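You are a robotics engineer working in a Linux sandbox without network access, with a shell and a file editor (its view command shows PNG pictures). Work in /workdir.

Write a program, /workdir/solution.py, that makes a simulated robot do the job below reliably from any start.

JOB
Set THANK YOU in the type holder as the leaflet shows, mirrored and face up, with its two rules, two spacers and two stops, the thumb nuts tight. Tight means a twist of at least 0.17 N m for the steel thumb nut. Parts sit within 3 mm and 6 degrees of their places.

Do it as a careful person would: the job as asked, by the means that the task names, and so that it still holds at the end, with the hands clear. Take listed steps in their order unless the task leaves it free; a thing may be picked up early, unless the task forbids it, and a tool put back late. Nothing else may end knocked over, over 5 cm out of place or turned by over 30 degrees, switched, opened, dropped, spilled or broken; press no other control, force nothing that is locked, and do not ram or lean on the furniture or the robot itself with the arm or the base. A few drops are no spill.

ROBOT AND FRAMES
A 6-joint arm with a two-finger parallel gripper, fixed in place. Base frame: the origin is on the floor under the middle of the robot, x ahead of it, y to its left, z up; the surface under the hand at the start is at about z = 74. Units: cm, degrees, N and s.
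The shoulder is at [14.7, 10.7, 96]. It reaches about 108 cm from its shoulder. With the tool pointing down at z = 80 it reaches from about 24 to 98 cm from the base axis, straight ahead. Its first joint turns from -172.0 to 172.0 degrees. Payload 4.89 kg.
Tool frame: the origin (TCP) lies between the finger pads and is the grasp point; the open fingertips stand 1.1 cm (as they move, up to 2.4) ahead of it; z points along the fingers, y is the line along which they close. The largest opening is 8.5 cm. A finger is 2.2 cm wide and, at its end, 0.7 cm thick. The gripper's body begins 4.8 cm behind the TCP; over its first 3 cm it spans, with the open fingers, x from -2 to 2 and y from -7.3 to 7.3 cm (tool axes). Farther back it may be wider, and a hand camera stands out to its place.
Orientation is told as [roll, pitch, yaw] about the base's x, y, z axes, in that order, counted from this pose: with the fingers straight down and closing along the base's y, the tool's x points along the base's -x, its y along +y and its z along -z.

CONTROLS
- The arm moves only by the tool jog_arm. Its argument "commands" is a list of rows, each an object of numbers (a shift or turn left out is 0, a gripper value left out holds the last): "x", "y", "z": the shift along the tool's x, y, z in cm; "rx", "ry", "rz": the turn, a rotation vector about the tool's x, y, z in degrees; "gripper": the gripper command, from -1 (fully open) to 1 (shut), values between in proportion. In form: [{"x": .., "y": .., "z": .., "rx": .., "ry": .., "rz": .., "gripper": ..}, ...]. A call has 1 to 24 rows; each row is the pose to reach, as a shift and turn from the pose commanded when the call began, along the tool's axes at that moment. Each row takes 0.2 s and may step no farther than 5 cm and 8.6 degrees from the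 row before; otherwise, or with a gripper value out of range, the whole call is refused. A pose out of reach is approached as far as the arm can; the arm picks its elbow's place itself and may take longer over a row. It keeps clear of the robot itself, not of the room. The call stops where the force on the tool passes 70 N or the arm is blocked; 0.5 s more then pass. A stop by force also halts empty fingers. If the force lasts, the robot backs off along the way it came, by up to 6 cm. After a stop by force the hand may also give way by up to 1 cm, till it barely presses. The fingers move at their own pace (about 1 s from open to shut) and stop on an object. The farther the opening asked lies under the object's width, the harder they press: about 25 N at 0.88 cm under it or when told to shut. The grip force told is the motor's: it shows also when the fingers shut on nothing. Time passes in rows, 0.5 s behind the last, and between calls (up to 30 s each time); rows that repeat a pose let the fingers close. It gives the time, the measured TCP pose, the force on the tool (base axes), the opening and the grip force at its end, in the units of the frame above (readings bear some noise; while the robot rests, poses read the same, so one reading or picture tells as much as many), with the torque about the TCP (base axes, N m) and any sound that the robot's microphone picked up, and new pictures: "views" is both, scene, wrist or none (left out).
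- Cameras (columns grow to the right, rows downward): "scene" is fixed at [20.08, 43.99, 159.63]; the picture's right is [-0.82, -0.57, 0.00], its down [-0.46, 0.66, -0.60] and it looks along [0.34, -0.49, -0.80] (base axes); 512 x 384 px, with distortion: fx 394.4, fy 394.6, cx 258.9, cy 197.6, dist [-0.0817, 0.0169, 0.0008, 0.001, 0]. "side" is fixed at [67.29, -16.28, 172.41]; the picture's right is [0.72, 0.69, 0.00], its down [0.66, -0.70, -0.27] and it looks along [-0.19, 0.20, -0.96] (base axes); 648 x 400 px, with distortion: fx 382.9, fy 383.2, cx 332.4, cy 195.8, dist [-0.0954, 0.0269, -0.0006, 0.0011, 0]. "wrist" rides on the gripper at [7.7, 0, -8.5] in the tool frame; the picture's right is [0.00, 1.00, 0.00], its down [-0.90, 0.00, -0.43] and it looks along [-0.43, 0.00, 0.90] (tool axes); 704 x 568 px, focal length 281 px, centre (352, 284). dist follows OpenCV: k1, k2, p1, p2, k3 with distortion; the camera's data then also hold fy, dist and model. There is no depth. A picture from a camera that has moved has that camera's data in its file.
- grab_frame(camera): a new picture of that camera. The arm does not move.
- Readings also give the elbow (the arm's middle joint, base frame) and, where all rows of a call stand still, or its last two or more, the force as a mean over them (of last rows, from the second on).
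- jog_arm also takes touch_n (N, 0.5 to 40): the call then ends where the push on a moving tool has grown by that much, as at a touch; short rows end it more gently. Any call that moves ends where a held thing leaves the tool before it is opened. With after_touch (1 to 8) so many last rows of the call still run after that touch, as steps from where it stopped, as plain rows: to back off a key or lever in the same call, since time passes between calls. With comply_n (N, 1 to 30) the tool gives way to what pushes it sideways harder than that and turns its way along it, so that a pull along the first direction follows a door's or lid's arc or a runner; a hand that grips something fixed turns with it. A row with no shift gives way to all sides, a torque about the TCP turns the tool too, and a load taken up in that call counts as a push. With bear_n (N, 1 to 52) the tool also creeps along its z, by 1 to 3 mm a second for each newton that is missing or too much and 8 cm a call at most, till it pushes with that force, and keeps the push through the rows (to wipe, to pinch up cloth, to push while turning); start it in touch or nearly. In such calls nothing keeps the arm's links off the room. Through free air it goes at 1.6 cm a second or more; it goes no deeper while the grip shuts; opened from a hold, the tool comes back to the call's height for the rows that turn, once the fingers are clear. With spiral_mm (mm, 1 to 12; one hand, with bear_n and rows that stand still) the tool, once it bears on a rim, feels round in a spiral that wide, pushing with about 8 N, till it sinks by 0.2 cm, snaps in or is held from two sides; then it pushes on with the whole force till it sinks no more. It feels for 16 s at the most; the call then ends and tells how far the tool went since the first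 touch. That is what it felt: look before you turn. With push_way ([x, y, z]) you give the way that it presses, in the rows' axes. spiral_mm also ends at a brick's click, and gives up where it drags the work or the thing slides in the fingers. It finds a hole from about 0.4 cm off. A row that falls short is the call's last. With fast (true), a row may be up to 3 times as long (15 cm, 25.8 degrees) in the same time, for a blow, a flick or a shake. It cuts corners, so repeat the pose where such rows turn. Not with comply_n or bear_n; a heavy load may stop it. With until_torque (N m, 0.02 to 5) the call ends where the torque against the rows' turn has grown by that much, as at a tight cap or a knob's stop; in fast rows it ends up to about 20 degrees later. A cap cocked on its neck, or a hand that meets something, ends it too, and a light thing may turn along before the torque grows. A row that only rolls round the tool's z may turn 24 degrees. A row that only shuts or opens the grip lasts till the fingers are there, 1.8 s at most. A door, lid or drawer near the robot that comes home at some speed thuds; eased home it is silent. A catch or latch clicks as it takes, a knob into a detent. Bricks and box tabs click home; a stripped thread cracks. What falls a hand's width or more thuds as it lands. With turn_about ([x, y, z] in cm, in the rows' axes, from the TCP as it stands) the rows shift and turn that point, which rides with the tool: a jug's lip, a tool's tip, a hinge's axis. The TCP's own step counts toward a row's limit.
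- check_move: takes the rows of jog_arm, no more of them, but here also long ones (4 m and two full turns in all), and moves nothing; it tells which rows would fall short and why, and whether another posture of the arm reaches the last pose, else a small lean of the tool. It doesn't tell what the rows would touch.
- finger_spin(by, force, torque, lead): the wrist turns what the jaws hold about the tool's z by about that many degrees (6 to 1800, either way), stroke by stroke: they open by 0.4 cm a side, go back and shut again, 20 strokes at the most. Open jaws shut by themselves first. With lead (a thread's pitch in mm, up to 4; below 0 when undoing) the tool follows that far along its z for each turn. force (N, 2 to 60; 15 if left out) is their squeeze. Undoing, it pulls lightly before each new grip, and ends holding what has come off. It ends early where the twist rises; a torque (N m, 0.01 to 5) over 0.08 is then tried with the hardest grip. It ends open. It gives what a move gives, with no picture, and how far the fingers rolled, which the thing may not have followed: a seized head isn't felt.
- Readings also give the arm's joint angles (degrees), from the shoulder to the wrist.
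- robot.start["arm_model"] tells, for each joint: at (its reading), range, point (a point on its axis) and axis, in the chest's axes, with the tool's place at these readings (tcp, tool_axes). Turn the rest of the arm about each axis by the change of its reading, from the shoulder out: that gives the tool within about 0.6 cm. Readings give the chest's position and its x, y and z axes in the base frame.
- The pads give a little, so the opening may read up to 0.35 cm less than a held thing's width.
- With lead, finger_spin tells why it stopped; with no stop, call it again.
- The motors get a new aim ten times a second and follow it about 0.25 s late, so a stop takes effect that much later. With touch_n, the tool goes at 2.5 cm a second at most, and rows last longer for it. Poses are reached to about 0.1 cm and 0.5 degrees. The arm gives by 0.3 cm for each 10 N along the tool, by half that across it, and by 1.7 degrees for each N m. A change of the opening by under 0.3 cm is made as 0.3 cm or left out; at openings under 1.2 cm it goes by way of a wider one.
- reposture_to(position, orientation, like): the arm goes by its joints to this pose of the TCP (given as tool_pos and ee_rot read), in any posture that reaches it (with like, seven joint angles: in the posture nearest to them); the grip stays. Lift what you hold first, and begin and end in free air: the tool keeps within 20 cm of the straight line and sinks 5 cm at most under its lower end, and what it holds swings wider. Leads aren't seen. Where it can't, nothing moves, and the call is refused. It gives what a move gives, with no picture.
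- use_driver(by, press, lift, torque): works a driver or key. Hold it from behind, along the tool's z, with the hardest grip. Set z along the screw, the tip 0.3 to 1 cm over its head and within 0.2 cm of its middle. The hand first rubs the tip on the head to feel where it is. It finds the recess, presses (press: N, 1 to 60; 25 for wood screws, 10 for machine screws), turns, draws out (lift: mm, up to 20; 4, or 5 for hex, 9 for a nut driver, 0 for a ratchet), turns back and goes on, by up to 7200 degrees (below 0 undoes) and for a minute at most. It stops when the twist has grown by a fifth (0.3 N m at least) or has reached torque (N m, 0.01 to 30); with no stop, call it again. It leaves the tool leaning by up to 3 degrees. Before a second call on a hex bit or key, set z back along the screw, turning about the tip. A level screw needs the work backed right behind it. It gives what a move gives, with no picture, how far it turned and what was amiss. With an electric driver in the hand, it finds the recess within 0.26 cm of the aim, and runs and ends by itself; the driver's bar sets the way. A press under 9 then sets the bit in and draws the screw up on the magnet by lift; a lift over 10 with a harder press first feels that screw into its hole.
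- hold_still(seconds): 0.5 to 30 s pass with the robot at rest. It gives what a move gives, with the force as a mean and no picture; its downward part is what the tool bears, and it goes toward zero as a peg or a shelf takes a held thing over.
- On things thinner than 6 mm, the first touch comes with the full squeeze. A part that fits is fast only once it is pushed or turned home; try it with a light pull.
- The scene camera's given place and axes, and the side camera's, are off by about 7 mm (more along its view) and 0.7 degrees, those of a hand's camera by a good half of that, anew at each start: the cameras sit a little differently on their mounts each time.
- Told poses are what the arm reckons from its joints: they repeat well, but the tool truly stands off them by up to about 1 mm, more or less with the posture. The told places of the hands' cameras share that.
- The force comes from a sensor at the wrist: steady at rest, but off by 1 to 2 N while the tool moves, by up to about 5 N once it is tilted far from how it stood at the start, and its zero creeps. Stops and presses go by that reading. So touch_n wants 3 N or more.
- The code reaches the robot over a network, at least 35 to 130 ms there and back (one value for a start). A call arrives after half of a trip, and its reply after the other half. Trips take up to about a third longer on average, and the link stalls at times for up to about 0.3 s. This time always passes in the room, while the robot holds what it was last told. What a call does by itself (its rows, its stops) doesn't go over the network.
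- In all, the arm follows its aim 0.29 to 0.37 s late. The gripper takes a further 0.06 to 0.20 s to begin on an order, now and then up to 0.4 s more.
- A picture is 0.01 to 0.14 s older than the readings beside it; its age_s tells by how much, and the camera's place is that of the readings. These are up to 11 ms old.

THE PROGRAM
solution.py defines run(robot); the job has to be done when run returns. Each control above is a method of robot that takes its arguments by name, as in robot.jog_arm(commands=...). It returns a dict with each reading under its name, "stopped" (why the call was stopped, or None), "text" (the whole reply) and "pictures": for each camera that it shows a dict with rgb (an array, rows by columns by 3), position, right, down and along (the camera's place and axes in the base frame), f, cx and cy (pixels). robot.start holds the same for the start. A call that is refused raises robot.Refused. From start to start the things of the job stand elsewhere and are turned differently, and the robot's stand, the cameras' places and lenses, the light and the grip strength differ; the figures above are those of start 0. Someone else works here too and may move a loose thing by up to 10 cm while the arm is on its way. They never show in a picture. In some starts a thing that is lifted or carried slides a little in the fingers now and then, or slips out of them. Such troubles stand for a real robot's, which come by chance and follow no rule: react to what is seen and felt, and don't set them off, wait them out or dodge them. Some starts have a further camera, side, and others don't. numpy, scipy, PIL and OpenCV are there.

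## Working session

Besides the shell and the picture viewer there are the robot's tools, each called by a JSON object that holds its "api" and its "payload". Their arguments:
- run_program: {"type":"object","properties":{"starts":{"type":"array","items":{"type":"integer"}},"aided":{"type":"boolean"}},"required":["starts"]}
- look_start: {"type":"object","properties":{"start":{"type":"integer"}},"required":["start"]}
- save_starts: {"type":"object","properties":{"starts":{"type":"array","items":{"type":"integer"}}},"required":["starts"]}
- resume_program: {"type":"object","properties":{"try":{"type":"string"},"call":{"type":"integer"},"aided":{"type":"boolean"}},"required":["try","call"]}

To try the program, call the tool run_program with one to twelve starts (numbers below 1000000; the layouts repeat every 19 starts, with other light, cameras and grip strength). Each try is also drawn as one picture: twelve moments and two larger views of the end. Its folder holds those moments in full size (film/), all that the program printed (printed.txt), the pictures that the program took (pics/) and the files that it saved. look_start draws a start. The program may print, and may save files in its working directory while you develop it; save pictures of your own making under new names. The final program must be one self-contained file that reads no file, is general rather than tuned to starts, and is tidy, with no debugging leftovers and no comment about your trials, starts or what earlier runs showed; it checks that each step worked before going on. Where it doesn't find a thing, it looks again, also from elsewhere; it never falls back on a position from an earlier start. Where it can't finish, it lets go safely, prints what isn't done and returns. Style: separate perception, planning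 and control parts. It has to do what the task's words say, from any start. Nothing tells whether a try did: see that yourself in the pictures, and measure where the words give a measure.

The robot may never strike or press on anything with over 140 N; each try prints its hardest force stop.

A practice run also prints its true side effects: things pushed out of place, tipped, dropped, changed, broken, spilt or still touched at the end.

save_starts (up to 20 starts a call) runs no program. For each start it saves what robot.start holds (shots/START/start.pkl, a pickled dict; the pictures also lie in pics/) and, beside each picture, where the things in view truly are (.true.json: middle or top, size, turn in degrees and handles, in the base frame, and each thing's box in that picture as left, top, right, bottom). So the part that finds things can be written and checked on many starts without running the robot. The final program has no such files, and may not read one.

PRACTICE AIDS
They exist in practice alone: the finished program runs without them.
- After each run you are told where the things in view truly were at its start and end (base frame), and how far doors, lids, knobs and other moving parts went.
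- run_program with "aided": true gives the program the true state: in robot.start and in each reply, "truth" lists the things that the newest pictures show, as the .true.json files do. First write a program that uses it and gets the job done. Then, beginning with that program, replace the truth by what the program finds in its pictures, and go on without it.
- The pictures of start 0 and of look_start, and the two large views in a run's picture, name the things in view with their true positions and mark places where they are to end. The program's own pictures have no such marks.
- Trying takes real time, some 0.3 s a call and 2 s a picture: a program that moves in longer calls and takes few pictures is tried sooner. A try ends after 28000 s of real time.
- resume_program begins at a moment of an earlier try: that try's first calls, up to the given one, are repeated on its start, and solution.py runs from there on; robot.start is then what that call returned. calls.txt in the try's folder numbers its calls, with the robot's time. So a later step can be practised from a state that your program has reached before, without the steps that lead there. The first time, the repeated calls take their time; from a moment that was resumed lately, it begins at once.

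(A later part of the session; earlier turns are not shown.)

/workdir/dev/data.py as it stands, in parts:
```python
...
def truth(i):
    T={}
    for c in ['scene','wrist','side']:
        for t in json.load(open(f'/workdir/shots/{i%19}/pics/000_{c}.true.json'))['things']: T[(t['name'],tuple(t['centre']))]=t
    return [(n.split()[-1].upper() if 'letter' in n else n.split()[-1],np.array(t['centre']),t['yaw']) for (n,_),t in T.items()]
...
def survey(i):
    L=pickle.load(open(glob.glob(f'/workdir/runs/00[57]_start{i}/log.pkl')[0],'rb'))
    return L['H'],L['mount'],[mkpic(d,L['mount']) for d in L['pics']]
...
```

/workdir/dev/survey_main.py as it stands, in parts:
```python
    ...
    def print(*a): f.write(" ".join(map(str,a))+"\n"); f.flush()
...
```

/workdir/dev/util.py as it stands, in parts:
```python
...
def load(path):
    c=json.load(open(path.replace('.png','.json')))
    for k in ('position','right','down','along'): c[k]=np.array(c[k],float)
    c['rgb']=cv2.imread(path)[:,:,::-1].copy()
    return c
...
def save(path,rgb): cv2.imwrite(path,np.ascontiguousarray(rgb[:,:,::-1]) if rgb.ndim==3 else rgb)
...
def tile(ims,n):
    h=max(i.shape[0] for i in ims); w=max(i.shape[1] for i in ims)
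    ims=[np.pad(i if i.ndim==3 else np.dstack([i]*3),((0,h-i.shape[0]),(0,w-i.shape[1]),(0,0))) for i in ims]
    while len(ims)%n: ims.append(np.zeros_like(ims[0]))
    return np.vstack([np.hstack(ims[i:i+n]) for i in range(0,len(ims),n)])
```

View /workdir/pics/t.png

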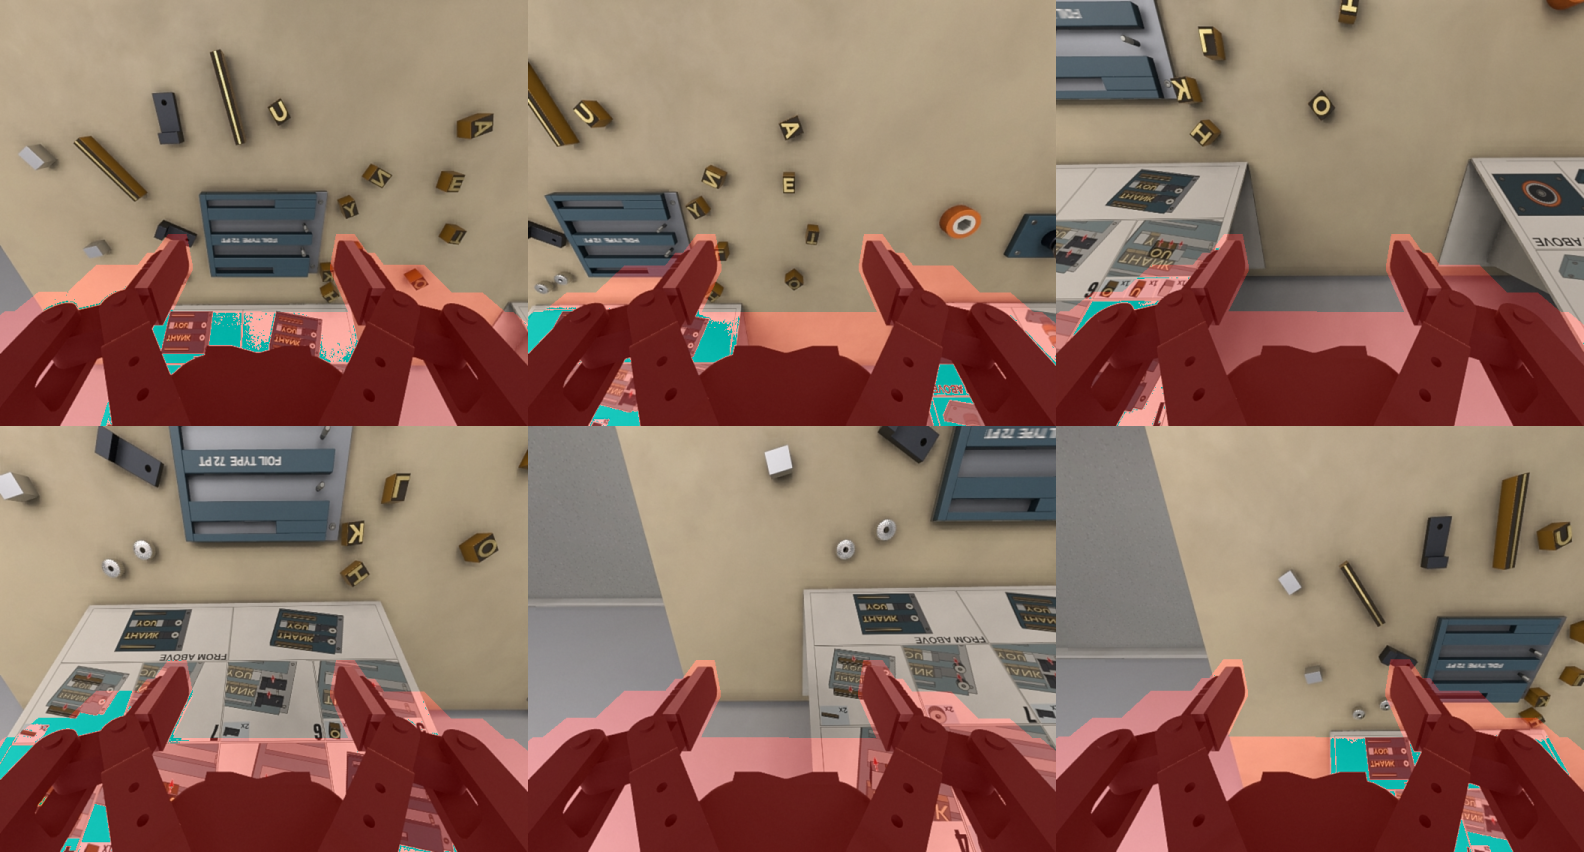

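```bash
cd /workdir; ls; ls src dev runs; wc -l src/* dev/*.py; cat src/a_geometry.py src/b_models.py
```

```text
dev
pics
runs
shots
solution.py
src
start0
dev:
base0.py
cal0.pkl
data.py
fit0.py
fit_holder.py
lib.py
mk.sh
parts0.py
parts1.py
prof.py
q_main.py
survey_main.py
t_cal.py
t_holder.py
util.py

runs:
002_start11
003_start0
004_start0
005_start0
005_start15
006_start0
007_start1
007_start10
007_start11
007_start13
007_start17
007_start2
007_start4
007_start5
007_start6
007_start8

src:
a_geometry.py
b_models.py
c_vision.py
e_kinematics.py
g_arm.py
   86 src/a_geometry.py
  164 src/b_models.py
  216 src/c_vision.py
   66 src/e_kinematics.py
   79 src/g_arm.py
   30 dev/base0.py
   16 dev/data.py
   42 dev/fit0.py
   62 dev/fit_holder.py
  611 dev/lib.py
   16 dev/parts0.py
   13 dev/parts1.py
   16 dev/prof.py
   13 dev/q_main.py
   29 dev/survey_main.py
   12 dev/t_cal.py
   11 dev/t_holder.py
   45 dev/util.py
 1527 total
"""Set THANK YOU in the foil type holder, in the order that its leaflet shows.

Lengths are in cm, angles in degrees, forces in N. A frame is a 4 x 4 matrix. The frame
of a part has its origin in the middle of its underside and z up. The hand frame lies at
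the TCP: x points away from the wrist camera, y is the line of closing, z points up the arm.
"""
import math
from dataclasses import dataclass, field

import cv2
import numpy as np
from scipy import ndimage
from scipy.spatial.transform import Rotation


# ======================================================================================
# Geometry
# ======================================================================================

def frame(x=0.0, y=0.0, z=0.0, roll=0.0, pitch=0.0, yaw=0.0):
    """The frame at a place, turned about the fixed x, y and z axes in that order."""
    a, b, c = math.radians(roll), math.radians(pitch), math.radians(yaw)
    sa, ca, sb, cb, sc, cc = (math.sin(a), math.cos(a), math.sin(b), math.cos(b),
                              math.sin(c), math.cos(c))
    return np.array([[cc * cb, cc * sb * sa - sc * ca, cc * sb * ca + sc * sa, x],
                     [sc * cb, sc * sb * sa + cc * ca, sc * sb * ca - cc * sa, y],
                     [-sb, cb * sa, cb * ca, z],
                     [0.0, 0.0, 0.0, 1.0]])


def coordinates(T):
    """x, y, z, roll, pitch, yaw of a frame: the inverse of frame()."""
    turn = (math.atan2(T[2, 1], T[2, 2]), -math.asin(np.clip(T[2, 0], -1, 1)),
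            math.atan2(T[1, 0], T[0, 0]))
    return np.r_[T[:3, 3], np.degrees(turn)]


def inverse(T):
    out = np.eye(4)
    out[:3, :3] = T[:3, :3].T
    out[:3, 3] = -T[:3, :3].T @ T[:3, 3]
    return out


def apply(T, points):
    return np.asarray(points, float) @ T[:3, :3].T + T[:3, 3]


def yaw_of(T):
    return math.degrees(math.atan2(T[1, 0], T[0, 0]))


def wrap(angle, period=360.0):
    return (angle + period / 2) % period - period / 2


def distance(A, B):
    """How far apart two frames are, seen from above."""
    return float(np.linalg.norm(A[:2, 3] - B[:2, 3]))


def corners(box):
    """The corners of a box (x0, x1, y0, y1, z0, z1)."""
    return np.array([(x, y, z) for x in box[0:2] for y in box[2:4] for z in box[4:6]], float)


def centred_box(length, width, top, bottom=0.0):
    return (-length / 2, length / 2, -width / 2, width / 2, bottom, top)


def mirrored_boxes(box):
    x0, x1, y0, y1, z0, z1 = box
    return [box, (x0, x1, -y1, -y0, z0, z1)]


def arc(x, y, radius, start=0.0, end=360.0, steps=24):
    angles = np.radians(np.linspace(start, end, steps + 1))
    return [(x + radius * math.cos(a), y + radius * math.sin(a)) for a in angles]


def box_distance(points, box):
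    """The signed distance of points from a box, below 0 inside it."""
    beyond = np.maximum(np.array(box[::2]) - points, points - np.array(box[1::2]))
    return np.linalg.norm(np.maximum(beyond, 0), axis=-1) + np.minimum(beyond.max(-1), 0)


# ======================================================================================
# Models of the things and of the hand
# ======================================================================================

class Shape:
    """A rigid thing: the boxes that it fills and points along the edges that it shows."""

    def __init__(self, boxes, spacing=0.15):
        self.boxes = list(boxes)
        self.spacing = spacing
        self.points = np.zeros((0, 3))
        self.tangents = np.zeros((0, 3))
        self.lighter = np.zeros((0, 3))
        self.edge = np.zeros(0, int)

    def line(self, start, end, lighter=(0, 0, 0), margin=0.1):
        """Add a straight edge; `lighter` points to its lighter side, where that is known."""
        start, end = np.array(start, float), np.array(end, float)
        length = np.linalg.norm(end - start)
        count = max(1, round((length - 2 * margin) / self.spacing))
        along = margin + (np.arange(count) + 0.5) / count * (length - 2 * margin)
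        tangent = (end - start) / length
        self._add(start + along[:, None] * tangent, tangent, lighter)
        return self

    def circle(self, x, y, z, radius, inside=0):
        """Add a level circle that is lighter (1) or darker (-1) inside, or either (0)."""
        angles = np.linspace(0, 2 * np.pi, max(16, int(6 * radius / self.spacing)), False)
        out = np.c_[np.cos(angles), np.sin(angles), 0 * angles]
        self._add((x, y, z) + radius * out, np.cross((0, 0, 1), out), -inside * out)
        return self

    def outline(self, polygon, z, inside=0):
        """Add a level polygon, given with its inside on the left."""
        for a, b in zip(polygon, polygon[1:] + polygon[:1]):
            length = math.dist(a, b)
            if length > 0.05:
                left = np.array([a[1] - b[1], b[0] - a[0], 0]) / length
                self.line((*a, z), (*b, z), inside * left, 0.08 if length > 0.3 else 0)
        return self

    def top(self, box, inside=0):
        x0, x1, y0, y1, _, z = box
        return self.outline([(x0, y0), (x1, y0), (x1, y1), (x0, y1)], z, inside)

    def sides(self, box):
        """Add the upright and the lower edges of a box."""
        x0, x1, y0, y1, z0, z1 = box
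        plan = [(x0, y0), (x1, y0), (x1, y1), (x0, y1)]
        for corner in plan:
            self.line((*corner, z0), (*corner, z1))
        return self.outline(plan, z0)

    def _add(self, points, tangents, lighter):
        number = self.edge[-1] + 1 if len(self.edge) else 0
        self.points = np.r_[self.points, points]
        self.tangents = np.r_[self.tangents, np.broadcast_to(tangents, points.shape)]
        self.lighter = np.r_[self.lighter, np.broadcast_to(lighter, points.shape)]
        self.edge = np.r_[self.edge, np.full(len(points), number)]

    def visible_from(self, eye):
        ray = eye - self.points
        ray[np.abs(ray) < 1e-9] = 1e-9
        seen = np.ones(len(ray), bool)
        for box in self.boxes:
            near = (np.array(box[::2]) + 0.01 - self.points) / ray
            far = (np.array(box[1::2]) - 0.01 - self.points) / ray
            enter, leave = np.minimum(near, far).max(1), np.maximum(near, far).min(1)
            seen &= (enter >= leave) | (leave <= 0)
        return seen


# The holder's frame lies on the table, under the middle of the end wall's inner face.
# x runs along the channels toward that wall and y from the second line to the first.
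FLOOR_Z, RAIL_Z, STUD_Z = 0.5, 1.5, 2.8
PLATE_X, RAIL_X, SLOT_X, STUD_X, WALL_X = -18.0, -16.25, -10.15, -14.95, 0.97
CHANNEL_Y, SLOT_Y, EDGE_Y = (1.0, 3.62), (5.6, 6.98), 7.8
LINE_Y, RULE_Y = np.mean(CHANNEL_Y), np.mean(SLOT_Y)
HOLDER_MIDDLE = frame((PLATE_X + WALL_X) / 2)


def holder_shape():
    (c0, c1), (s0, s1) = CHANNEL_Y, SLOT_Y
    boxes = [(PLATE_X, WALL_X, -EDGE_Y, EDGE_Y, 0, FLOOR_Z),
             (0, WALL_X, -EDGE_Y, EDGE_Y, 0, RAIL_Z), (RAIL_X, WALL_X, -c0, c0, 0, RAIL_Z)]
    for box in ((RAIL_X, WALL_X, c1, s0, 0, RAIL_Z), (RAIL_X, WALL_X, s1, EDGE_Y, 0, RAIL_Z),
                (RAIL_X, SLOT_X, c1, EDGE_Y, 0, RAIL_Z),
                (STUD_X - 0.3, STUD_X + 0.3, LINE_Y - 0.3, LINE_Y + 0.3, 0, STUD_Z)):
        boxes += mirrored_boxes(box)
    shape = Shape(boxes, spacing=0.3)
    across = [(WALL_X, -EDGE_Y, EDGE_Y, RAIL_Z), (PLATE_X, -EDGE_Y, EDGE_Y, FLOOR_Z),
              (RAIL_X, -c0, c0, RAIL_Z)]
    for side in (1, -1):
        for x0, x1, y, z in ((RAIL_X, 0, c0, RAIL_Z), (RAIL_X, 0, c1, RAIL_Z),
                             (RAIL_X, 0, c0, FLOOR_Z), (RAIL_X, 0, c1, FLOOR_Z),
                             (SLOT_X, 0, s0, RAIL_Z), (SLOT_X, 0, s1, RAIL_Z),
                             (SLOT_X, 0, s0, FLOOR_Z), (SLOT_X, 0, s1, FLOOR_Z),
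                             (RAIL_X, WALL_X, EDGE_Y, RAIL_Z), (PLATE_X, WALL_X, EDGE_Y, 0)):
            shape.line((x0, side * y, z), (x1, side * y, z), margin=0.2)
        across += [(x, side * y0, side * y1, z) for x, y0, y1, z in (
            (RAIL_X, c1, EDGE_Y, RAIL_Z), (SLOT_X, s0, s1, RAIL_Z), (0, c0, c1, RAIL_Z),
            (0, c0, c1, FLOOR_Z), (0, s0, s1, RAIL_Z))]
    for x, y0, y1, z in across:
        shape.line((x, y0, z), (x, y1, z), margin=0.2)
    return shape


HOLDER = holder_shape()


def symmetric(right_half):
    return right_half + [(-x, y) for x, y in right_half[::-1]]


def stem(x0, x1):
    return [(x0, -CAP), (x1, -CAP), (x1, CAP), (x0, CAP)]


CAP = 0.98
GLYPHS = {  # the outlines of the mirrored faces, with the bright metal on their left
    "T": [symmetric([(.185, -CAP), (.185, .61), (.735, .61), (.735, CAP)])],
    "H": [symmetric([(.52, -.19), (.52, -CAP), (.89, -CAP), (.89, CAP), (.52, CAP), (.52, .19)])],
    "A": [symmetric([(.39, -.555), (.565, -CAP), (.97, -CAP), (.2, CAP)]),
          [(-.27, -.225), (0, .46), (.27, -.225)]],
    "N": [[(-.915, -CAP), (-.46, -CAP), (.545, .46), (.545, -CAP), (.915, -CAP), (.915, CAP),
           (.47, CAP), (-.545, -.46), (-.545, CAP), (-.915, CAP)]],
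    "K": [[(-.81, -CAP), (-.345, -CAP), (.185, -.215), (.435, -.225), (.435, -CAP), (.81, -CAP),
           (.81, CAP), (.435, CAP), (.435, .05), (-.355, CAP), (-.81, CAP), (-.07, .09)]],
    "Y": [[(-.185, -CAP), (.185, -CAP), (.185, -.11), (.85, CAP), (.45, CAP), (0, .235),
           (-.45, CAP), (-.85, CAP), (-.185, -.11)]],
    "O": [arc(0, 0, 1.0, steps=32), arc(0, 0, .625, steps=24)[::-1]],
    "U": [arc(0, -.2, .78, 180, 360, 14) + [(.78, CAP), (.405, CAP)]
          + arc(0, -.2, .405, 360, 180, 8) + [(-.405, CAP), (-.78, CAP)]],
    "E": [[(-.63, -CAP), (.63, -CAP), (.63, CAP), (-.63, CAP), (-.63, .61), (.26, .61),
           (.26, .185), (-.52, .185), (-.52, -.185), (.26, -.185), (.26, -.61), (-.63, -.61)]],
    "L": [[(-.6, -CAP), (.6, -CAP), (.6, CAP), (.23, CAP), (.23, -.61), (-.6, -.61)]],
}


CAMERA_IN_HAND = np.array([-7.7, 0.0, 8.5])
FINGER_HALF, FINGER_THICK, FULL_OPENING = 1.1, 0.75, 8.5


def finger_reach(opening):
    """How far the fingertips stand ahead of the TCP; they swing on links as they close."""
    return math.sqrt(5.715 ** 2 - (opening / 2 - 0.52) ** 2) - 3.24


def finger_boxes(opening):
    """The two fingers with their links, in the hand frame."""
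    y, tip = opening / 2, -finger_reach(opening)
    return sum((mirrored_boxes(box) for box in (
        (-FINGER_HALF, FINGER_HALF, y, y + FINGER_THICK, tip, tip + 3.8),
        (-0.8, 0.8, y, y + 1.35, tip + 1.3, tip + 3.8),
        (-1.95, 1.95, y, y + 1.9, tip + 3.6, tip + 7.0),
        (-1.4, 1.4, y, y + 3.6, tip + 4.4, tip + 7.0))), [])


def hand_boxes(opening):
    """The fingers, the gripper's body, the wrist and the camera, in the hand frame."""
    return finger_boxes(opening) + [(-2.0, 2.0, -7.3, 7.3, 4.6, 8.0), (-4.2, 4.2, -6.5, 6.5, 7.8, 14.0),
                                    (-6.0, 6.0, -6.0, 6.0, 14.0, 30.0), (-10.2, -4.0, -2.5, 2.5, 7.2, 12.5)]
```

```bash
cd /workdir; cat src/c_vision.py
```

```text
# ======================================================================================
# Perception: pictures and model fitting
# ======================================================================================

class Picture:
    """One picture with its camera. `mount` corrects the camera's told frame."""

    def __init__(self, data, mount=np.eye(4)):
        self.rgb = np.ascontiguousarray(data["rgb"][:, :, :3])
        self.smooth = cv2.GaussianBlur(self.rgb.astype(np.float32), (0, 0), 0.6)
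        self.focal = np.array([data["f"], data.get("fy", data["f"])])
        self.centre = np.array([data["cx"], data["cy"]]) - 0.5
        self.distortion = data.get("dist")
        u, _, vt = np.linalg.svd(np.c_[data["right"], data["down"], data["along"]])
        self.told = np.eye(4)
        self.told[:3, :3], self.told[:3, 3] = u @ vt, data["position"]
        self.camera = self.told @ mount
        self.hidden = np.zeros(self.rgb.shape[:2], np.uint8)

    @property
    def eye(self):
        return self.camera[:3, 3]

    def lens(self, points):
        """The pixels of points that are given in the camera's frame."""
        p = points[..., :2] / np.maximum(points[..., 2:], 0.3)
        if self.distortion is not None:
            k1, k2, p1, p2, k3 = self.distortion
            p = np.clip(p, -1.5, 1.5)
            x, y = p[..., 0], p[..., 1]
            r = x * x + y * y
            gain = 1 + r * (k1 + r * (k2 + r * k3))
            p = np.stack([x * gain + 2 * p1 * x * y + p2 * (r + 2 * x * x),
                          y * gain + 2 * p2 * x * y + p1 * (r + 2 * y * y)], -1)
        return self.centre + self.focal * p

    def project(self, points):
        return self.lens(apply(inverse(self.camera), points))

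    def on_level(self, pixels, z):
        """Where the rays of pixels meet the level z (for a lens without distortion)."""
        p = (np.asarray(pixels, float) - self.centre) / self.focal
        rays = np.concatenate([p, np.ones_like(p[..., :1])], -1) @ self.camera[:3, :3].T
        return self.eye + rays * (z - self.eye[2]) / np.minimum(rays[..., 2:], -1e-3)

    def cover(self, things, margin=2):
        """A mask of the pixels that things, as (boxes, frame), take up."""
        mask = np.zeros_like(self.hidden)
        for boxes, T in things:
            for box in boxes:
                pixels = np.clip(self.project(apply(T, corners(box))), -2e4, 2e4)
                cv2.fillConvexPoly(mask, cv2.convexHull(np.round(pixels).astype(np.int32)), 1)
        return cv2.dilate(mask, np.ones((2 * margin + 1,) * 2, np.uint8))

    def sample(self, image, pixels, outside=0):
        pixels = pixels.astype(np.float32)
        return cv2.remap(image, pixels[..., 0], pixels[..., 1], cv2.INTER_LINEAR,
                         borderValue=(outside,) * 3)

    def plan_pixels(self, T, half_x, half_y, step):
        """The pixels of a grid in the xy plane of a frame; rows grow with y, columns with x."""
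        nx, ny = round(half_x / step), round(half_y / step)
        x, y = np.meshgrid(np.arange(-nx, nx + 1) * step, np.arange(-ny, ny + 1) * step)
        return self.project(apply(T, np.stack([x, y, 0 * x], -1)))


@dataclass
class Sighting:
    """A shape in a picture; place(x) is its frame in the camera's frame for the unknowns x."""
    picture: Picture
    shape: Shape
    place: callable
    hidden: np.ndarray = None


@dataclass
class Fit:
    x: np.ndarray
    support: float      # the share of the edge points in view that the pictures confirm
    count: int          # how many edge points were in view


def find_edges(sighting, x, reach):
    """Match the shape's visible edge points with steps of colour up to `reach` pixels away."""
    picture, shape, T = sighting.picture, sighting.shape, sighting.place(x)
    hidden = picture.hidden if sighting.hidden is None else sighting.hidden
    at = picture.lens(apply(T, shape.points))
    along = picture.lens(apply(T, shape.points + 0.01 * shape.tangents)) - at
    along /= np.linalg.norm(along, axis=1, keepdims=True) + 1e-12
    across = np.c_[-along[:, 1], along[:, 0]]
    inside = ((at > 4) & (at < np.array(hidden.shape[::-1]) - 5)).all(1)
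    index = np.flatnonzero(shape.visible_from(inverse(T)[:3, 3]) & inside)
    index = index[hidden[tuple(np.round(at[index, ::-1]).astype(int).T)] == 0]

    apart = at[index][None] - at[index][:, None]
    crowded = ((np.abs(np.einsum("ijk,ik->ij", apart, across[index])) < 2.5)
               & (np.abs(np.einsum("ijk,ik->ij", apart, along[index])) < 4)
               & (np.abs(along[index] @ along[index].T) > 0.97)
               & (np.abs(shape.points[index, 2] - shape.points[index, 2:]) > 0.05))
    index = index[~crowded.any(1)]
    if not len(index):
        return index, np.zeros((0, 2)), np.zeros((0, 2)), np.zeros(0)
    at, along, across = at[index], along[index], across[index]

    steps = np.arange(-reach - 1, reach + 1.01, 0.5)
    lines = at[:, None] + steps[None, :, None] * across[:, None]
    profile = sum(picture.sample(picture.smooth, lines + k * along[:, None]) for k in (-1, 0, 1)) / 3
    change = profile[:, 2:] - profile[:, :-2]
    strength = np.linalg.norm(change, axis=2) / (profile.mean(axis=(1, 2))[:, None] + 30)
    lighter = picture.lens(apply(T, shape.points[index] + 0.01 * shape.lighter[index])) - at
    sense = np.sign((lighter * across).sum(1)) * shape.lighter[index].any(1)
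    strength[change.sum(2) * sense[:, None] < 0] = 0
    before, middle, after = strength[:, :-2], strength[:, 1:-1], strength[:, 2:]
    nearness = np.exp(-0.5 * (steps[2:-2] / (0.6 * reach)) ** 2)
    score = middle * (middle >= before) * (middle > after) * nearness
    best = np.arange(len(index)), score.argmax(1)
    curvature = np.minimum(before[best] - 2 * middle[best] + after[best], -1e-6)
    offset = steps[2:-2][best[1]] + 0.25 * (before[best] - after[best]) / curvature
    weight = np.clip((middle[best] - 0.03) / 0.07, 0, 1) * (score[best] > 0)
    return index, at + np.clip(offset, -reach, reach)[:, None] * across, across, weight


def fit(sightings, guess, spread, reaches=(5, 3, 2, 1.5)):
    """Adjust the unknowns, known to about `spread`, till the shapes lie on the pictures' edges."""
    guess, spread = np.array(guess, float), np.array(spread, float)
    x = guess.copy()
    for reach in reaches:
        matches = [find_edges(s, x, reach) for s in sightings]
        weight = np.concatenate([m[3] for m in matches])

        def misfit(values):
            return np.concatenate([
                ((s.picture.lens(apply(s.place(values), s.shape.points[index])) - at) * across).sum(1)
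                for s, (index, at, across, _) in zip(sightings, matches)])

        error = misfit(x)
        slopes = np.stack([(misfit(x + d) - error) * 1e3 for d in np.eye(len(x)) * 1e-3], 1)
        step = np.zeros(len(x))
        for scale in np.geomspace(reach, max(0.35, reach / 6), 6):
            trust = weight / (1 + ((error + slopes @ step) / scale) ** 2) ** 2
            normal = slopes.T @ (slopes * trust[:, None]) + np.diag(spread ** -2.0)
            step = -np.linalg.solve(normal, slopes.T @ (trust * error) + (x - guess) / spread ** 2)
        x = x + step
    confirmed = (np.abs(misfit(x)) < 0.8) & (weight > 0.2)
    return Fit(x, float(confirmed.mean()) if len(confirmed) else 0.0, len(confirmed))


def lying(picture, shape, T, hidden=None):
    """The sighting of a shape near the frame T; the unknowns shift and turn it on the level."""
    to_camera = inverse(picture.camera)
    return Sighting(picture, shape, lambda x: to_camera @ slid(T, x), hidden)


def slid(T, x):
    """The frame T, shifted by x[0], x[1] and turned about the vertical by x[2]."""
    return frame(*(T[:3, 3] + (x[0], x[1], 0)), yaw=x[2]) @ frame(*-T[:3, 3]) @ T


def blueness(rgb):
    """How much bluer than red the pixels are, whatever their brightness."""
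    rgb = np.asarray(rgb, np.float32) + 6
    return np.log(rgb[..., 2] / rgb[..., 0])


def guess_holder(picture, centre, half, step, table_z, yaws):
    """The best match of the holder's plan in a square of the table: (score, frame)."""
    pixels = picture.plan_pixels(frame(*centre, table_z + RAIL_Z), half, half, step)
    known = picture.sample(np.float32(picture.hidden == 0), pixels) > 0.5
    plan = cv2.GaussianBlur(picture.sample(blueness(picture.smooth), pixels), (0, 0), 0.7)
    if known.sum() < 100:
        return 0.0, None
    plan[~known] = np.percentile(plan[known], 20)
    reach = round(14 / step)
    x, y = np.meshgrid(*[np.arange(-reach, reach + 1) * step] * 2)
    best = 0.0, None
    for yaw in yaws:
        points = apply(HOLDER_MIDDLE @ frame(yaw=-yaw), np.stack([x, y, 0 * x], -1))
        model = np.zeros(x.shape, np.float32)
        for box in HOLDER.boxes:
            inside = box_distance(points + (0, 0, 0.1), box) < 0
            model[inside] = np.maximum(model[inside], 1.0 if box[5] == RAIL_Z else 0.5)
        model = cv2.GaussianBlur(model, (0, 0), 0.9)
        near = np.float32(box_distance(points, HOLDER.boxes[0]) < 2.5)
        model = (model - model[near > 0].mean()) * near
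        count = near.sum()
        product = cv2.matchTemplate(plan, model, cv2.TM_CCORR)
        mean = cv2.matchTemplate(plan, near, cv2.TM_CCORR) / count
        variance = cv2.matchTemplate(plan * plan, near, cv2.TM_CCORR) / count - mean ** 2
        score = product / np.sqrt((model ** 2).sum() * count * (np.maximum(variance, 0) + 0.005))
        _, top, _, place = cv2.minMaxLoc(score)
        if top > best[0]:
            middle = centre + (np.array(place) + reach - round(half / step)) * step
            best = top, frame(*middle, table_z, yaw=yaw) @ inverse(HOLDER_MIDDLE)
    return best


def calibrate(pictures, guesses):
    """The wrist camera's mount and the holder's frame, from pictures taken at several turns.

    `guesses` tell where each picture alone puts the holder. Returns (mount, holder, support).
    """
    middles = np.array([coordinates(T @ HOLDER_MIDDLE) for T in guesses])
    rows = np.vstack([np.c_[np.eye(2), -p.told[:2, :3]] for p in pictures] + [0.2 * np.eye(5)[2:]])
    start = np.linalg.lstsq(rows, np.r_[middles[:, :2].ravel(), 0, 0, 0], rcond=None)[0]
    yaw = middles[0, 5] + np.mean(wrap(middles[:, 5] - middles[0, 5]))

    def holder(x):
        return frame(x[6], x[7], x[8], yaw=x[9]) @ inverse(HOLDER_MIDDLE)

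    sightings = [Sighting(p, HOLDER, lambda x, p=p: inverse(p.told @ frame(*x[:6])) @ holder(x))
                 for p in pictures]
    result = fit(sightings, [*start[2:], 0, 0, 0, *start[:2], middles[0, 2], yaw],
                 [0.5] * 6 + [2, 2, 0.5, 5], (8, 6, 4, 3, 2, 1.5, 1.5))
    return frame(*result.x[:6]), holder(result.x), result.support
```

```bash
cd /workdir; cat src/e_kinematics.py src/g_arm.py dev/survey_main.py dev/data.py dev/util.py dev/mk.sh
```

```text
# ======================================================================================
# Planning: what the arm reaches
# ======================================================================================

HAND_TO_TOOL = np.diag([-1.0, 1.0, -1.0, 1.0])


class Kinematics:
    """The arm's chain of joints, as the robot describes it at the start."""

    def __init__(self, start):
        model = start["arm_model"]
        chest = np.eye(4)
        chest[:3, :3], chest[:3, 3] = np.transpose(start["chest axes"]), start["chest position"]
        self.moving = [i for i, axis in enumerate(model["axis"]) if any(axis)]
        self.home = np.array(model["at"], float)[self.moving]
        self.limits = np.array(model["range"], float)[self.moving]
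        self.points = apply(chest, model["point"])[self.moving]
        self.axes = (np.array(model["axis"]) @ chest[:3, :3].T)[self.moving]
        self.axes /= np.linalg.norm(self.axes, axis=1, keepdims=True)
        self.hand = frame(*start["tool_pos"], *start["ee_rot"])
        self.column = self.points[0, :2]
        self.margins = np.array([5.0, 5.0, 12.0, 5.0, 5.0, 6.0])

    def bearing(self, point):
        """The direction of a point as seen from the first joint."""
        return math.degrees(math.atan2(point[1] - self.column[1], point[0] - self.column[0]))

    def radius(self, point):
        return math.dist(point[:2], self.column)

    def _forward(self, joints):
        turns = Rotation.from_rotvec(self.axes * np.radians(joints - self.home)[:, None]).as_matrix()
        T, points, axes = np.eye(4), [], []
        for turn, point, axis in zip(turns, self.points, self.axes):
            points.append(apply(T, point))
            axes.append(T[:3, :3] @ axis)
            step = np.eye(4)
            step[:3, :3], step[:3, 3] = turn, point - turn @ point
            T = T @ step
        T = T @ self.hand
        return T, np.c_[np.cross(axes, T[:3, 3] - points), 30 * np.array(axes)].T

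    def joints(self, hand):
        """The joint angles that put the hand at a frame with room to spare, or None."""
        swing = wrap(self.bearing(hand[:3, 3]) - self.bearing(self.hand[:3, 3]))
        joints = self.home + (swing, 0, 0, 0, 0, swing - yaw_of(hand) + yaw_of(self.hand))
        for _ in range(25):
            T, slopes = self._forward(joints)
            turn = Rotation.from_matrix(hand[:3, :3] @ T[:3, :3].T).as_rotvec()
            error = np.r_[hand[:3, 3] - T[:3, 3], 30 * turn]
            if np.abs(error).max() < 0.05:
                joints[-1] = wrap(joints[-1])
                inside = np.minimum(joints - self.limits[:, 0], self.limits[:, 1] - joints)
                return joints if (inside >= self.margins).all() else None
            step = np.degrees(np.linalg.solve(slopes.T @ slopes + 0.5 * np.eye(6), slopes.T @ error))
            joints = joints + step * min(1.0, 20 / np.abs(step).max())
        return None

    def winding(self, hand, joints):
        """The hand's yaw, counted on beyond a half turn as the wrist is wound."""
        change = joints - self.home
        rough = yaw_of(self.hand) + change[0] - change[-1]
        return rough + wrap(yaw_of(hand) - rough)


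# ======================================================================================
# Control: the arm
# ======================================================================================

class Trouble(Exception):
    """A step did not work out."""


class Arm:
    """Moves of the hand frame, always reckoned from the measured pose."""

    ROW_SHIFT, ROW_TURN, ROWS = 4.6, 8.0, 24

    def __init__(self, robot):
        self.robot = robot
        self.kinematics = Kinematics(robot.start)
        self.mount = np.eye(4)
        self._read(robot.start)

    def _read(self, reply):
        self.reply = reply
        self.hand = frame(*reply["tool_pos"], *reply["ee_rot"])
        self.joints = np.array(reply["joint angles"], float)[self.kinematics.moving]
        self.opening = float(np.clip(reply["opening"], 0, FULL_OPENING))
        self.force = np.array(reply.get("mean force", reply["wrist_force"]), float)
        return reply

    def _rows(self, frames, opening=None):
        rows = []
        for T in frames:
            step = HAND_TO_TOOL @ inverse(self.hand) @ T @ HAND_TO_TOOL
            turn = Rotation.from_matrix(step[:3, :3]).as_rotvec(degrees=True)
            row = dict(zip(("x", "y", "z", "rx", "ry", "rz"), map(float, np.r_[step[:3, 3], turn])))
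            if opening is not None:
                row["gripper"] = float(np.clip(1 - 2 * opening / FULL_OPENING, -1, 1))
            rows.append(row)
        return rows

    def jog(self, frames, opening=None, **options):
        """Run through frames in one call; tells whether the call was stopped on the way."""
        reply = self.robot.jog_arm(commands=self._rows(frames, opening), **options)
        return bool(self._read(reply)["stopped"])

    def _polar(self, hand, joints):
        k, c = self.kinematics, coordinates(hand)
        return np.r_[k.radius(c), k.bearing(c), c[2:5], k.winding(hand, joints)]

    def _cartesian(self, polar):
        x, y = self.kinematics.column + polar[0] * frame(yaw=polar[1])[:2, 0]
        return frame(x, y, *polar[2:])

    def travel(self, *waypoints, opening=None):
        """Go through frames in free air, swinging round the column and unwinding the wrist."""
        path, last = [], self._polar(self.hand, self.joints)
        for T in waypoints:
            joints = self.kinematics.joints(T)
            if joints is None:
                joints = self.joints
            goal = self._polar(T, joints)
            change = goal - last
            shift = math.hypot(change[0], change[2], math.radians(change[1]) * max(goal[0], last[0]))
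            turn = math.hypot(np.abs(change[3:5]).sum(), change[5])
            count = max(1, math.ceil(shift / self.ROW_SHIFT), math.ceil(turn / self.ROW_TURN))
            path += [self._cartesian(last + change * (i + 1) / count) for i in range(count)]
            last = goal
        path.append(path[-1])
        for first in range(0, len(path), 20):
            if self.jog(path[first:first + 20], opening):
                raise Trouble("the arm was stopped on its way: " + str(self.reply["stopped"]))

    def look(self):
        """A wrist picture, with the hand masked."""
        picture = Picture(self.robot.grab_frame(camera="wrist")["pictures"]["wrist"], self.mount)
        picture.hand, picture.opening = self.hand, self.opening
        picture.hidden = picture.cover([(hand_boxes(self.opening)[:-2], self.hand)],
                                       3 if self.mount[:3, 3].any() else 16)
        return picture


import pickle
def camera_at(point,yaw,pitch=0):
    T=frame(yaw=yaw,pitch=pitch); T[:3,3]=np.array(point)-T[:3,:3]@CAMERA_IN_HAND
    return T
def run(robot):
    f=open("log.txt","w")
    def print(*a): f.write(" ".join(map(str,a))+"\n"); f.flush()
    arm=Arm(robot); k=arm.kinematics; log=[]
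    sc,H=guess_holder(Picture(robot.start['pictures']['scene']),np.array([50,0.]),100,0.6,74,range(0,360,5))
    def view(target,h,yaw,pitch=0):
        for back in range(0,40,2):
            d=frame(yaw=k.bearing(target))[:2,0]
            for p in (pitch,pitch-0.9*back):
                T=camera_at([*(target[:2]-d*back),74+h],yaw,p)
                if k.joints(T) is not None:
                    if back and p==pitch and back>4: continue
                    arm.travel(T); pic=arm.look(); log.append(pic); print(np.round(coordinates(T),1),np.round(coordinates(inverse(T)@arm.hand),2),back); return pic
    M=H@HOLDER_MIDDLE; y0=yaw_of(H)
    pic=view(apply(M,[0,-3,0]),30,y0+90)
    sc,H=guess_holder(pic,M[:2,3],24,0.3,74,np.r_[y0-10:y0+11:2,y0+170:y0+191:2]); print(sc,coordinates(H))
    M=H@HOLDER_MIDDLE; y0=yaw_of(H); pics=[pic]; G=[H]
    for off,h,yaw,pitch in [((-3,0),20,0,0),((0,1),24,90,20),((3,0),20,180,0),((0,-7),18,90,-18)]:
        pic=view(apply(M,[*off,0]),h,y0+yaw,pitch)
        sc,T=guess_holder(pic,M[:2,3],16,0.2,74,np.r_[y0-3:y0+4:1.5]); print(round(sc,2),np.round(coordinates(T),1)); pics.append(pic); G.append(T)
    arm.mount,H,sup=calibrate(pics,G); print('CAL',np.round(coordinates(arm.mount),3),np.round(coordinates(H),3),sup)
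    M=H@HOLDER_MIDDLE
    for off in [(0,-19),(-27,-19),(-27,9),(0,7),(27,9),(27,-19)]:
        view(apply(M,[*off,0]),30,y0+90)
    pickle.dump(dict(H=H,mount=arm.mount,pics=[dict(rgb=p.rgb,told=p.told,hand=p.hand,opening=p.opening,f=p.focal[0]) for p in log]),open('log.pkl','wb'))
import sys,time,pickle,json,glob; sys.path.insert(0,'/workdir/dev')
from lib import *
from util import save,tile
np.set_printoptions(suppress=True,precision=3,linewidth=170)
def truth(i):
    T={}
    for c in ['scene','wrist','side']:
        for t in json.load(open(f'/workdir/shots/{i%19}/pics/000_{c}.true.json'))['things']: T[(t['name'],tuple(t['centre']))]=t
    return [(n.split()[-1].upper() if 'letter' in n else n.split()[-1],np.array(t['centre']),t['yaw']) for (n,_),t in T.items()]
def mkpic(d,mount):
    t=d['told']; p=Picture(dict(rgb=d['rgb'],f=d['f'],cx=352,cy=284,right=t[:3,0],down=t[:3,1],along=t[:3,2],position=t[:3,3]),mount)
    p.hand,p.opening=d['hand'],d['opening']; p.hidden=p.cover([(finger_boxes(p.opening)+hand_boxes(p.opening)[8:10],p.hand)],3); return p
def survey(i):
    L=pickle.load(open(glob.glob(f'/workdir/runs/00[57]_start{i}/log.pkl')[0],'rb'))
    return L['H'],L['mount'],[mkpic(d,L['mount']) for d in L['pics']]
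STARTS=[0,1,2,4,5,6,8,10,11,13,15,17]
import numpy as np, cv2, json, pickle
def load(path):
    c=json.load(open(path.replace('.png','.json')))
    for k in ('position','right','down','along'): c[k]=np.array(c[k],float)
    c['rgb']=cv2.imread(path)[:,:,::-1].copy()
    return c
def ray(c,u,v):
    p=np.array([[[u,v]]],float)
    K=np.array([[c['f'],0,c['cx']],[0,c.get('fy',c['f']),c['cy']],[0,0,1]])
    x,y=cv2.undistortPoints(p,K,np.array(c.get('dist',[0]*5),float))[0,0]
    d=c['along']+x*c['right']+y*c['down']
    return d/np.linalg.norm(d)
def onz(c,u,v,z):
    d=ray(c,u,v); return c['position']+d*(z-c['position'][2])/d[2]
def proj(c,P):
    P=np.asarray(P,float)-c['position']
    x=P@c['right']/(P@c['along']); y=P@c['down']/(P@c['along'])
    if 'dist' in c:
        k1,k2,p1,p2,k3=c['dist']; r2=x*x+y*y; g=1+k1*r2+k2*r2**2+k3*r2**3
        x,y=x*g+2*p1*x*y+p2*(r2+2*x*x), y*g+p1*(r2+2*y*y)+2*p2*x*y
    return np.stack([c['cx']+c['f']*x,c['cy']+c.get('fy',c['f'])*y],-1)
def tri(obs):
    A=np.zeros((3,3));b=np.zeros(3)
    for c,u,v in obs:
        d=ray(c,u,v);M=np.eye(3)-np.outer(d,d);A+=M;b+=M@c['position']
    return np.linalg.solve(A,b)
def save(path,rgb): cv2.imwrite(path,np.ascontiguousarray(rgb[:,:,::-1]) if rgb.ndim==3 else rgb)
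def ortho(c,origin,ex,ey,xr,yr,res):
    xs=np.arange(xr[0],xr[1],res); ys=np.arange(yr[1],yr[0],-res)
    X,Y=np.meshgrid(xs,ys)
    P=np.asarray(origin,float)+X[...,None]*np.asarray(ex,float)+Y[...,None]*np.asarray(ey,float)
    uv=proj(c,P).astype(np.float32)
    return cv2.remap(c['rgb'],uv[...,0],uv[...,1],cv2.INTER_CUBIC)
def grid(im,xr,yr,res,step=1):
    im=im.copy()
    for x in np.arange(np.ceil(xr[0]),xr[1],step):
        u=int(round((x-xr[0])/res)); cv2.line(im,(u,0),(u,10),(255,0,0)); cv2.putText(im,'%g'%x,(u-6,22),0,.35,(255,0,0))
    for y in np.arange(np.ceil(yr[0]),yr[1],step):
        v=int(round((yr[1]-y)/res)); cv2.line(im,(0,v),(10,v),(255,0,0)); cv2.putText(im,'%g'%y,(12,v+4),0,.35,(255,0,0))
    return im
def tile(ims,n):
    h=max(i.shape[0] for i in ims); w=max(i.shape[1] for i in ims)
    ims=[np.pad(i if i.ndim==3 else np.dstack([i]*3),((0,h-i.shape[0]),(0,w-i.shape[1]),(0,0))) for i in ims]
    while len(ims)%n: ims.append(np.zeros_like(ims[0]))
    return np.vstack([np.hstack(ims[i:i+n]) for i in range(0,len(ims),n)])
#!/bin/bash
cd /workdir; cat src/[a-h]_*.py > dev/lib.py
```

View /workdir/start0/pics/000_scene.png

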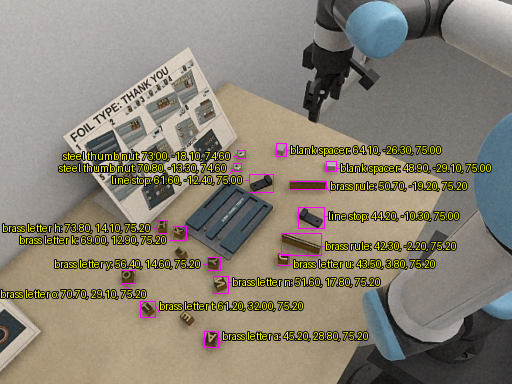

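```bash
cd /workdir; bash dev/mk.sh; cat > dev/v1.py <<'E'
from data import *
H,m,P=survey(0)
save('/workdir/pics/t.png',tile([cv2.resize(p.rgb,None,fx=.75,fy=.75,interpolation=cv2.INTER_AREA) for p in [P[0]]+P[5:10]],3))
for t in truth(0): print(t)
E
python dev/v1.py; python -c "
import json
d=json.load(open('shots/0/pics/000_scene.true.json')); print(d.keys()); print(d['things'][:2]); print([t['name'] for t in d['things']])"
```

```text
('T', array([61.2, 32. , 75.2]), -98.0)
('H', array([73.8, 14.1, 75.2]), -139.0)
('A', array([45.2, 28.8, 75.2]), 22.0)
('N', array([51.6, 17.8, 75.2]), 153.0)
('K', array([69. , 12.9, 75.2]), 96.0)
('spacer', array([ 48.9, -29.1,  75. ]), -58.0)
('Y', array([56.4, 14.6, 75.2]), 115.0)
('O', array([70.7, 29.1, 75.2]), 130.0)
('U', array([43.5,  3.8, 75.2]), 122.0)
('spacer', array([ 64.1, -26.3,  75. ]), -166.0)
('rule', array([ 50.7, -19.2,  75.2]), 35.0)
('stop', array([ 44.2, -10.3,  75. ]), 2.0)
('rule', array([42.3, -2.2, 75.2]), 13.0)
('stop', array([ 61.6, -12.4,  75. ]), -118.0)
('nut', array([ 73. , -18.1,  74.6]), 49.0)
('nut', array([ 70.8, -13.3,  74.6]), 33.0)
dict_keys(['time_s', 'things'])
[{'name': 'brass letter t', 'centre': [61.2, 32.0, 75.2], 'size': [1.8, 2.5, 2.3], 'yaw': -98.0, 'tilt': 0, 'foot_top_z': [74.0, 76.3], 'box': [140, 301, 155, 317]}, {'name': 'brass letter h', 'centre': [73.8, 14.1, 75.2], 'size': [2.0, 2.5, 2.3], 'yaw': -139.0, 'tilt': 0, 'foot_top_z': [74.0, 76.3], 'box': [157, 220, 167, 233]}]
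['brass letter t', 'brass letter h', 'brass letter a', 'brass letter n', 'brass letter k', 'blank spacer', 'brass letter y', 'brass letter o', 'brass letter u', 'blank spacer', 'brass rule', 'line stop', 'brass rule', 'line stop', 'steel thumb nut', 'steel thumb nut']
```

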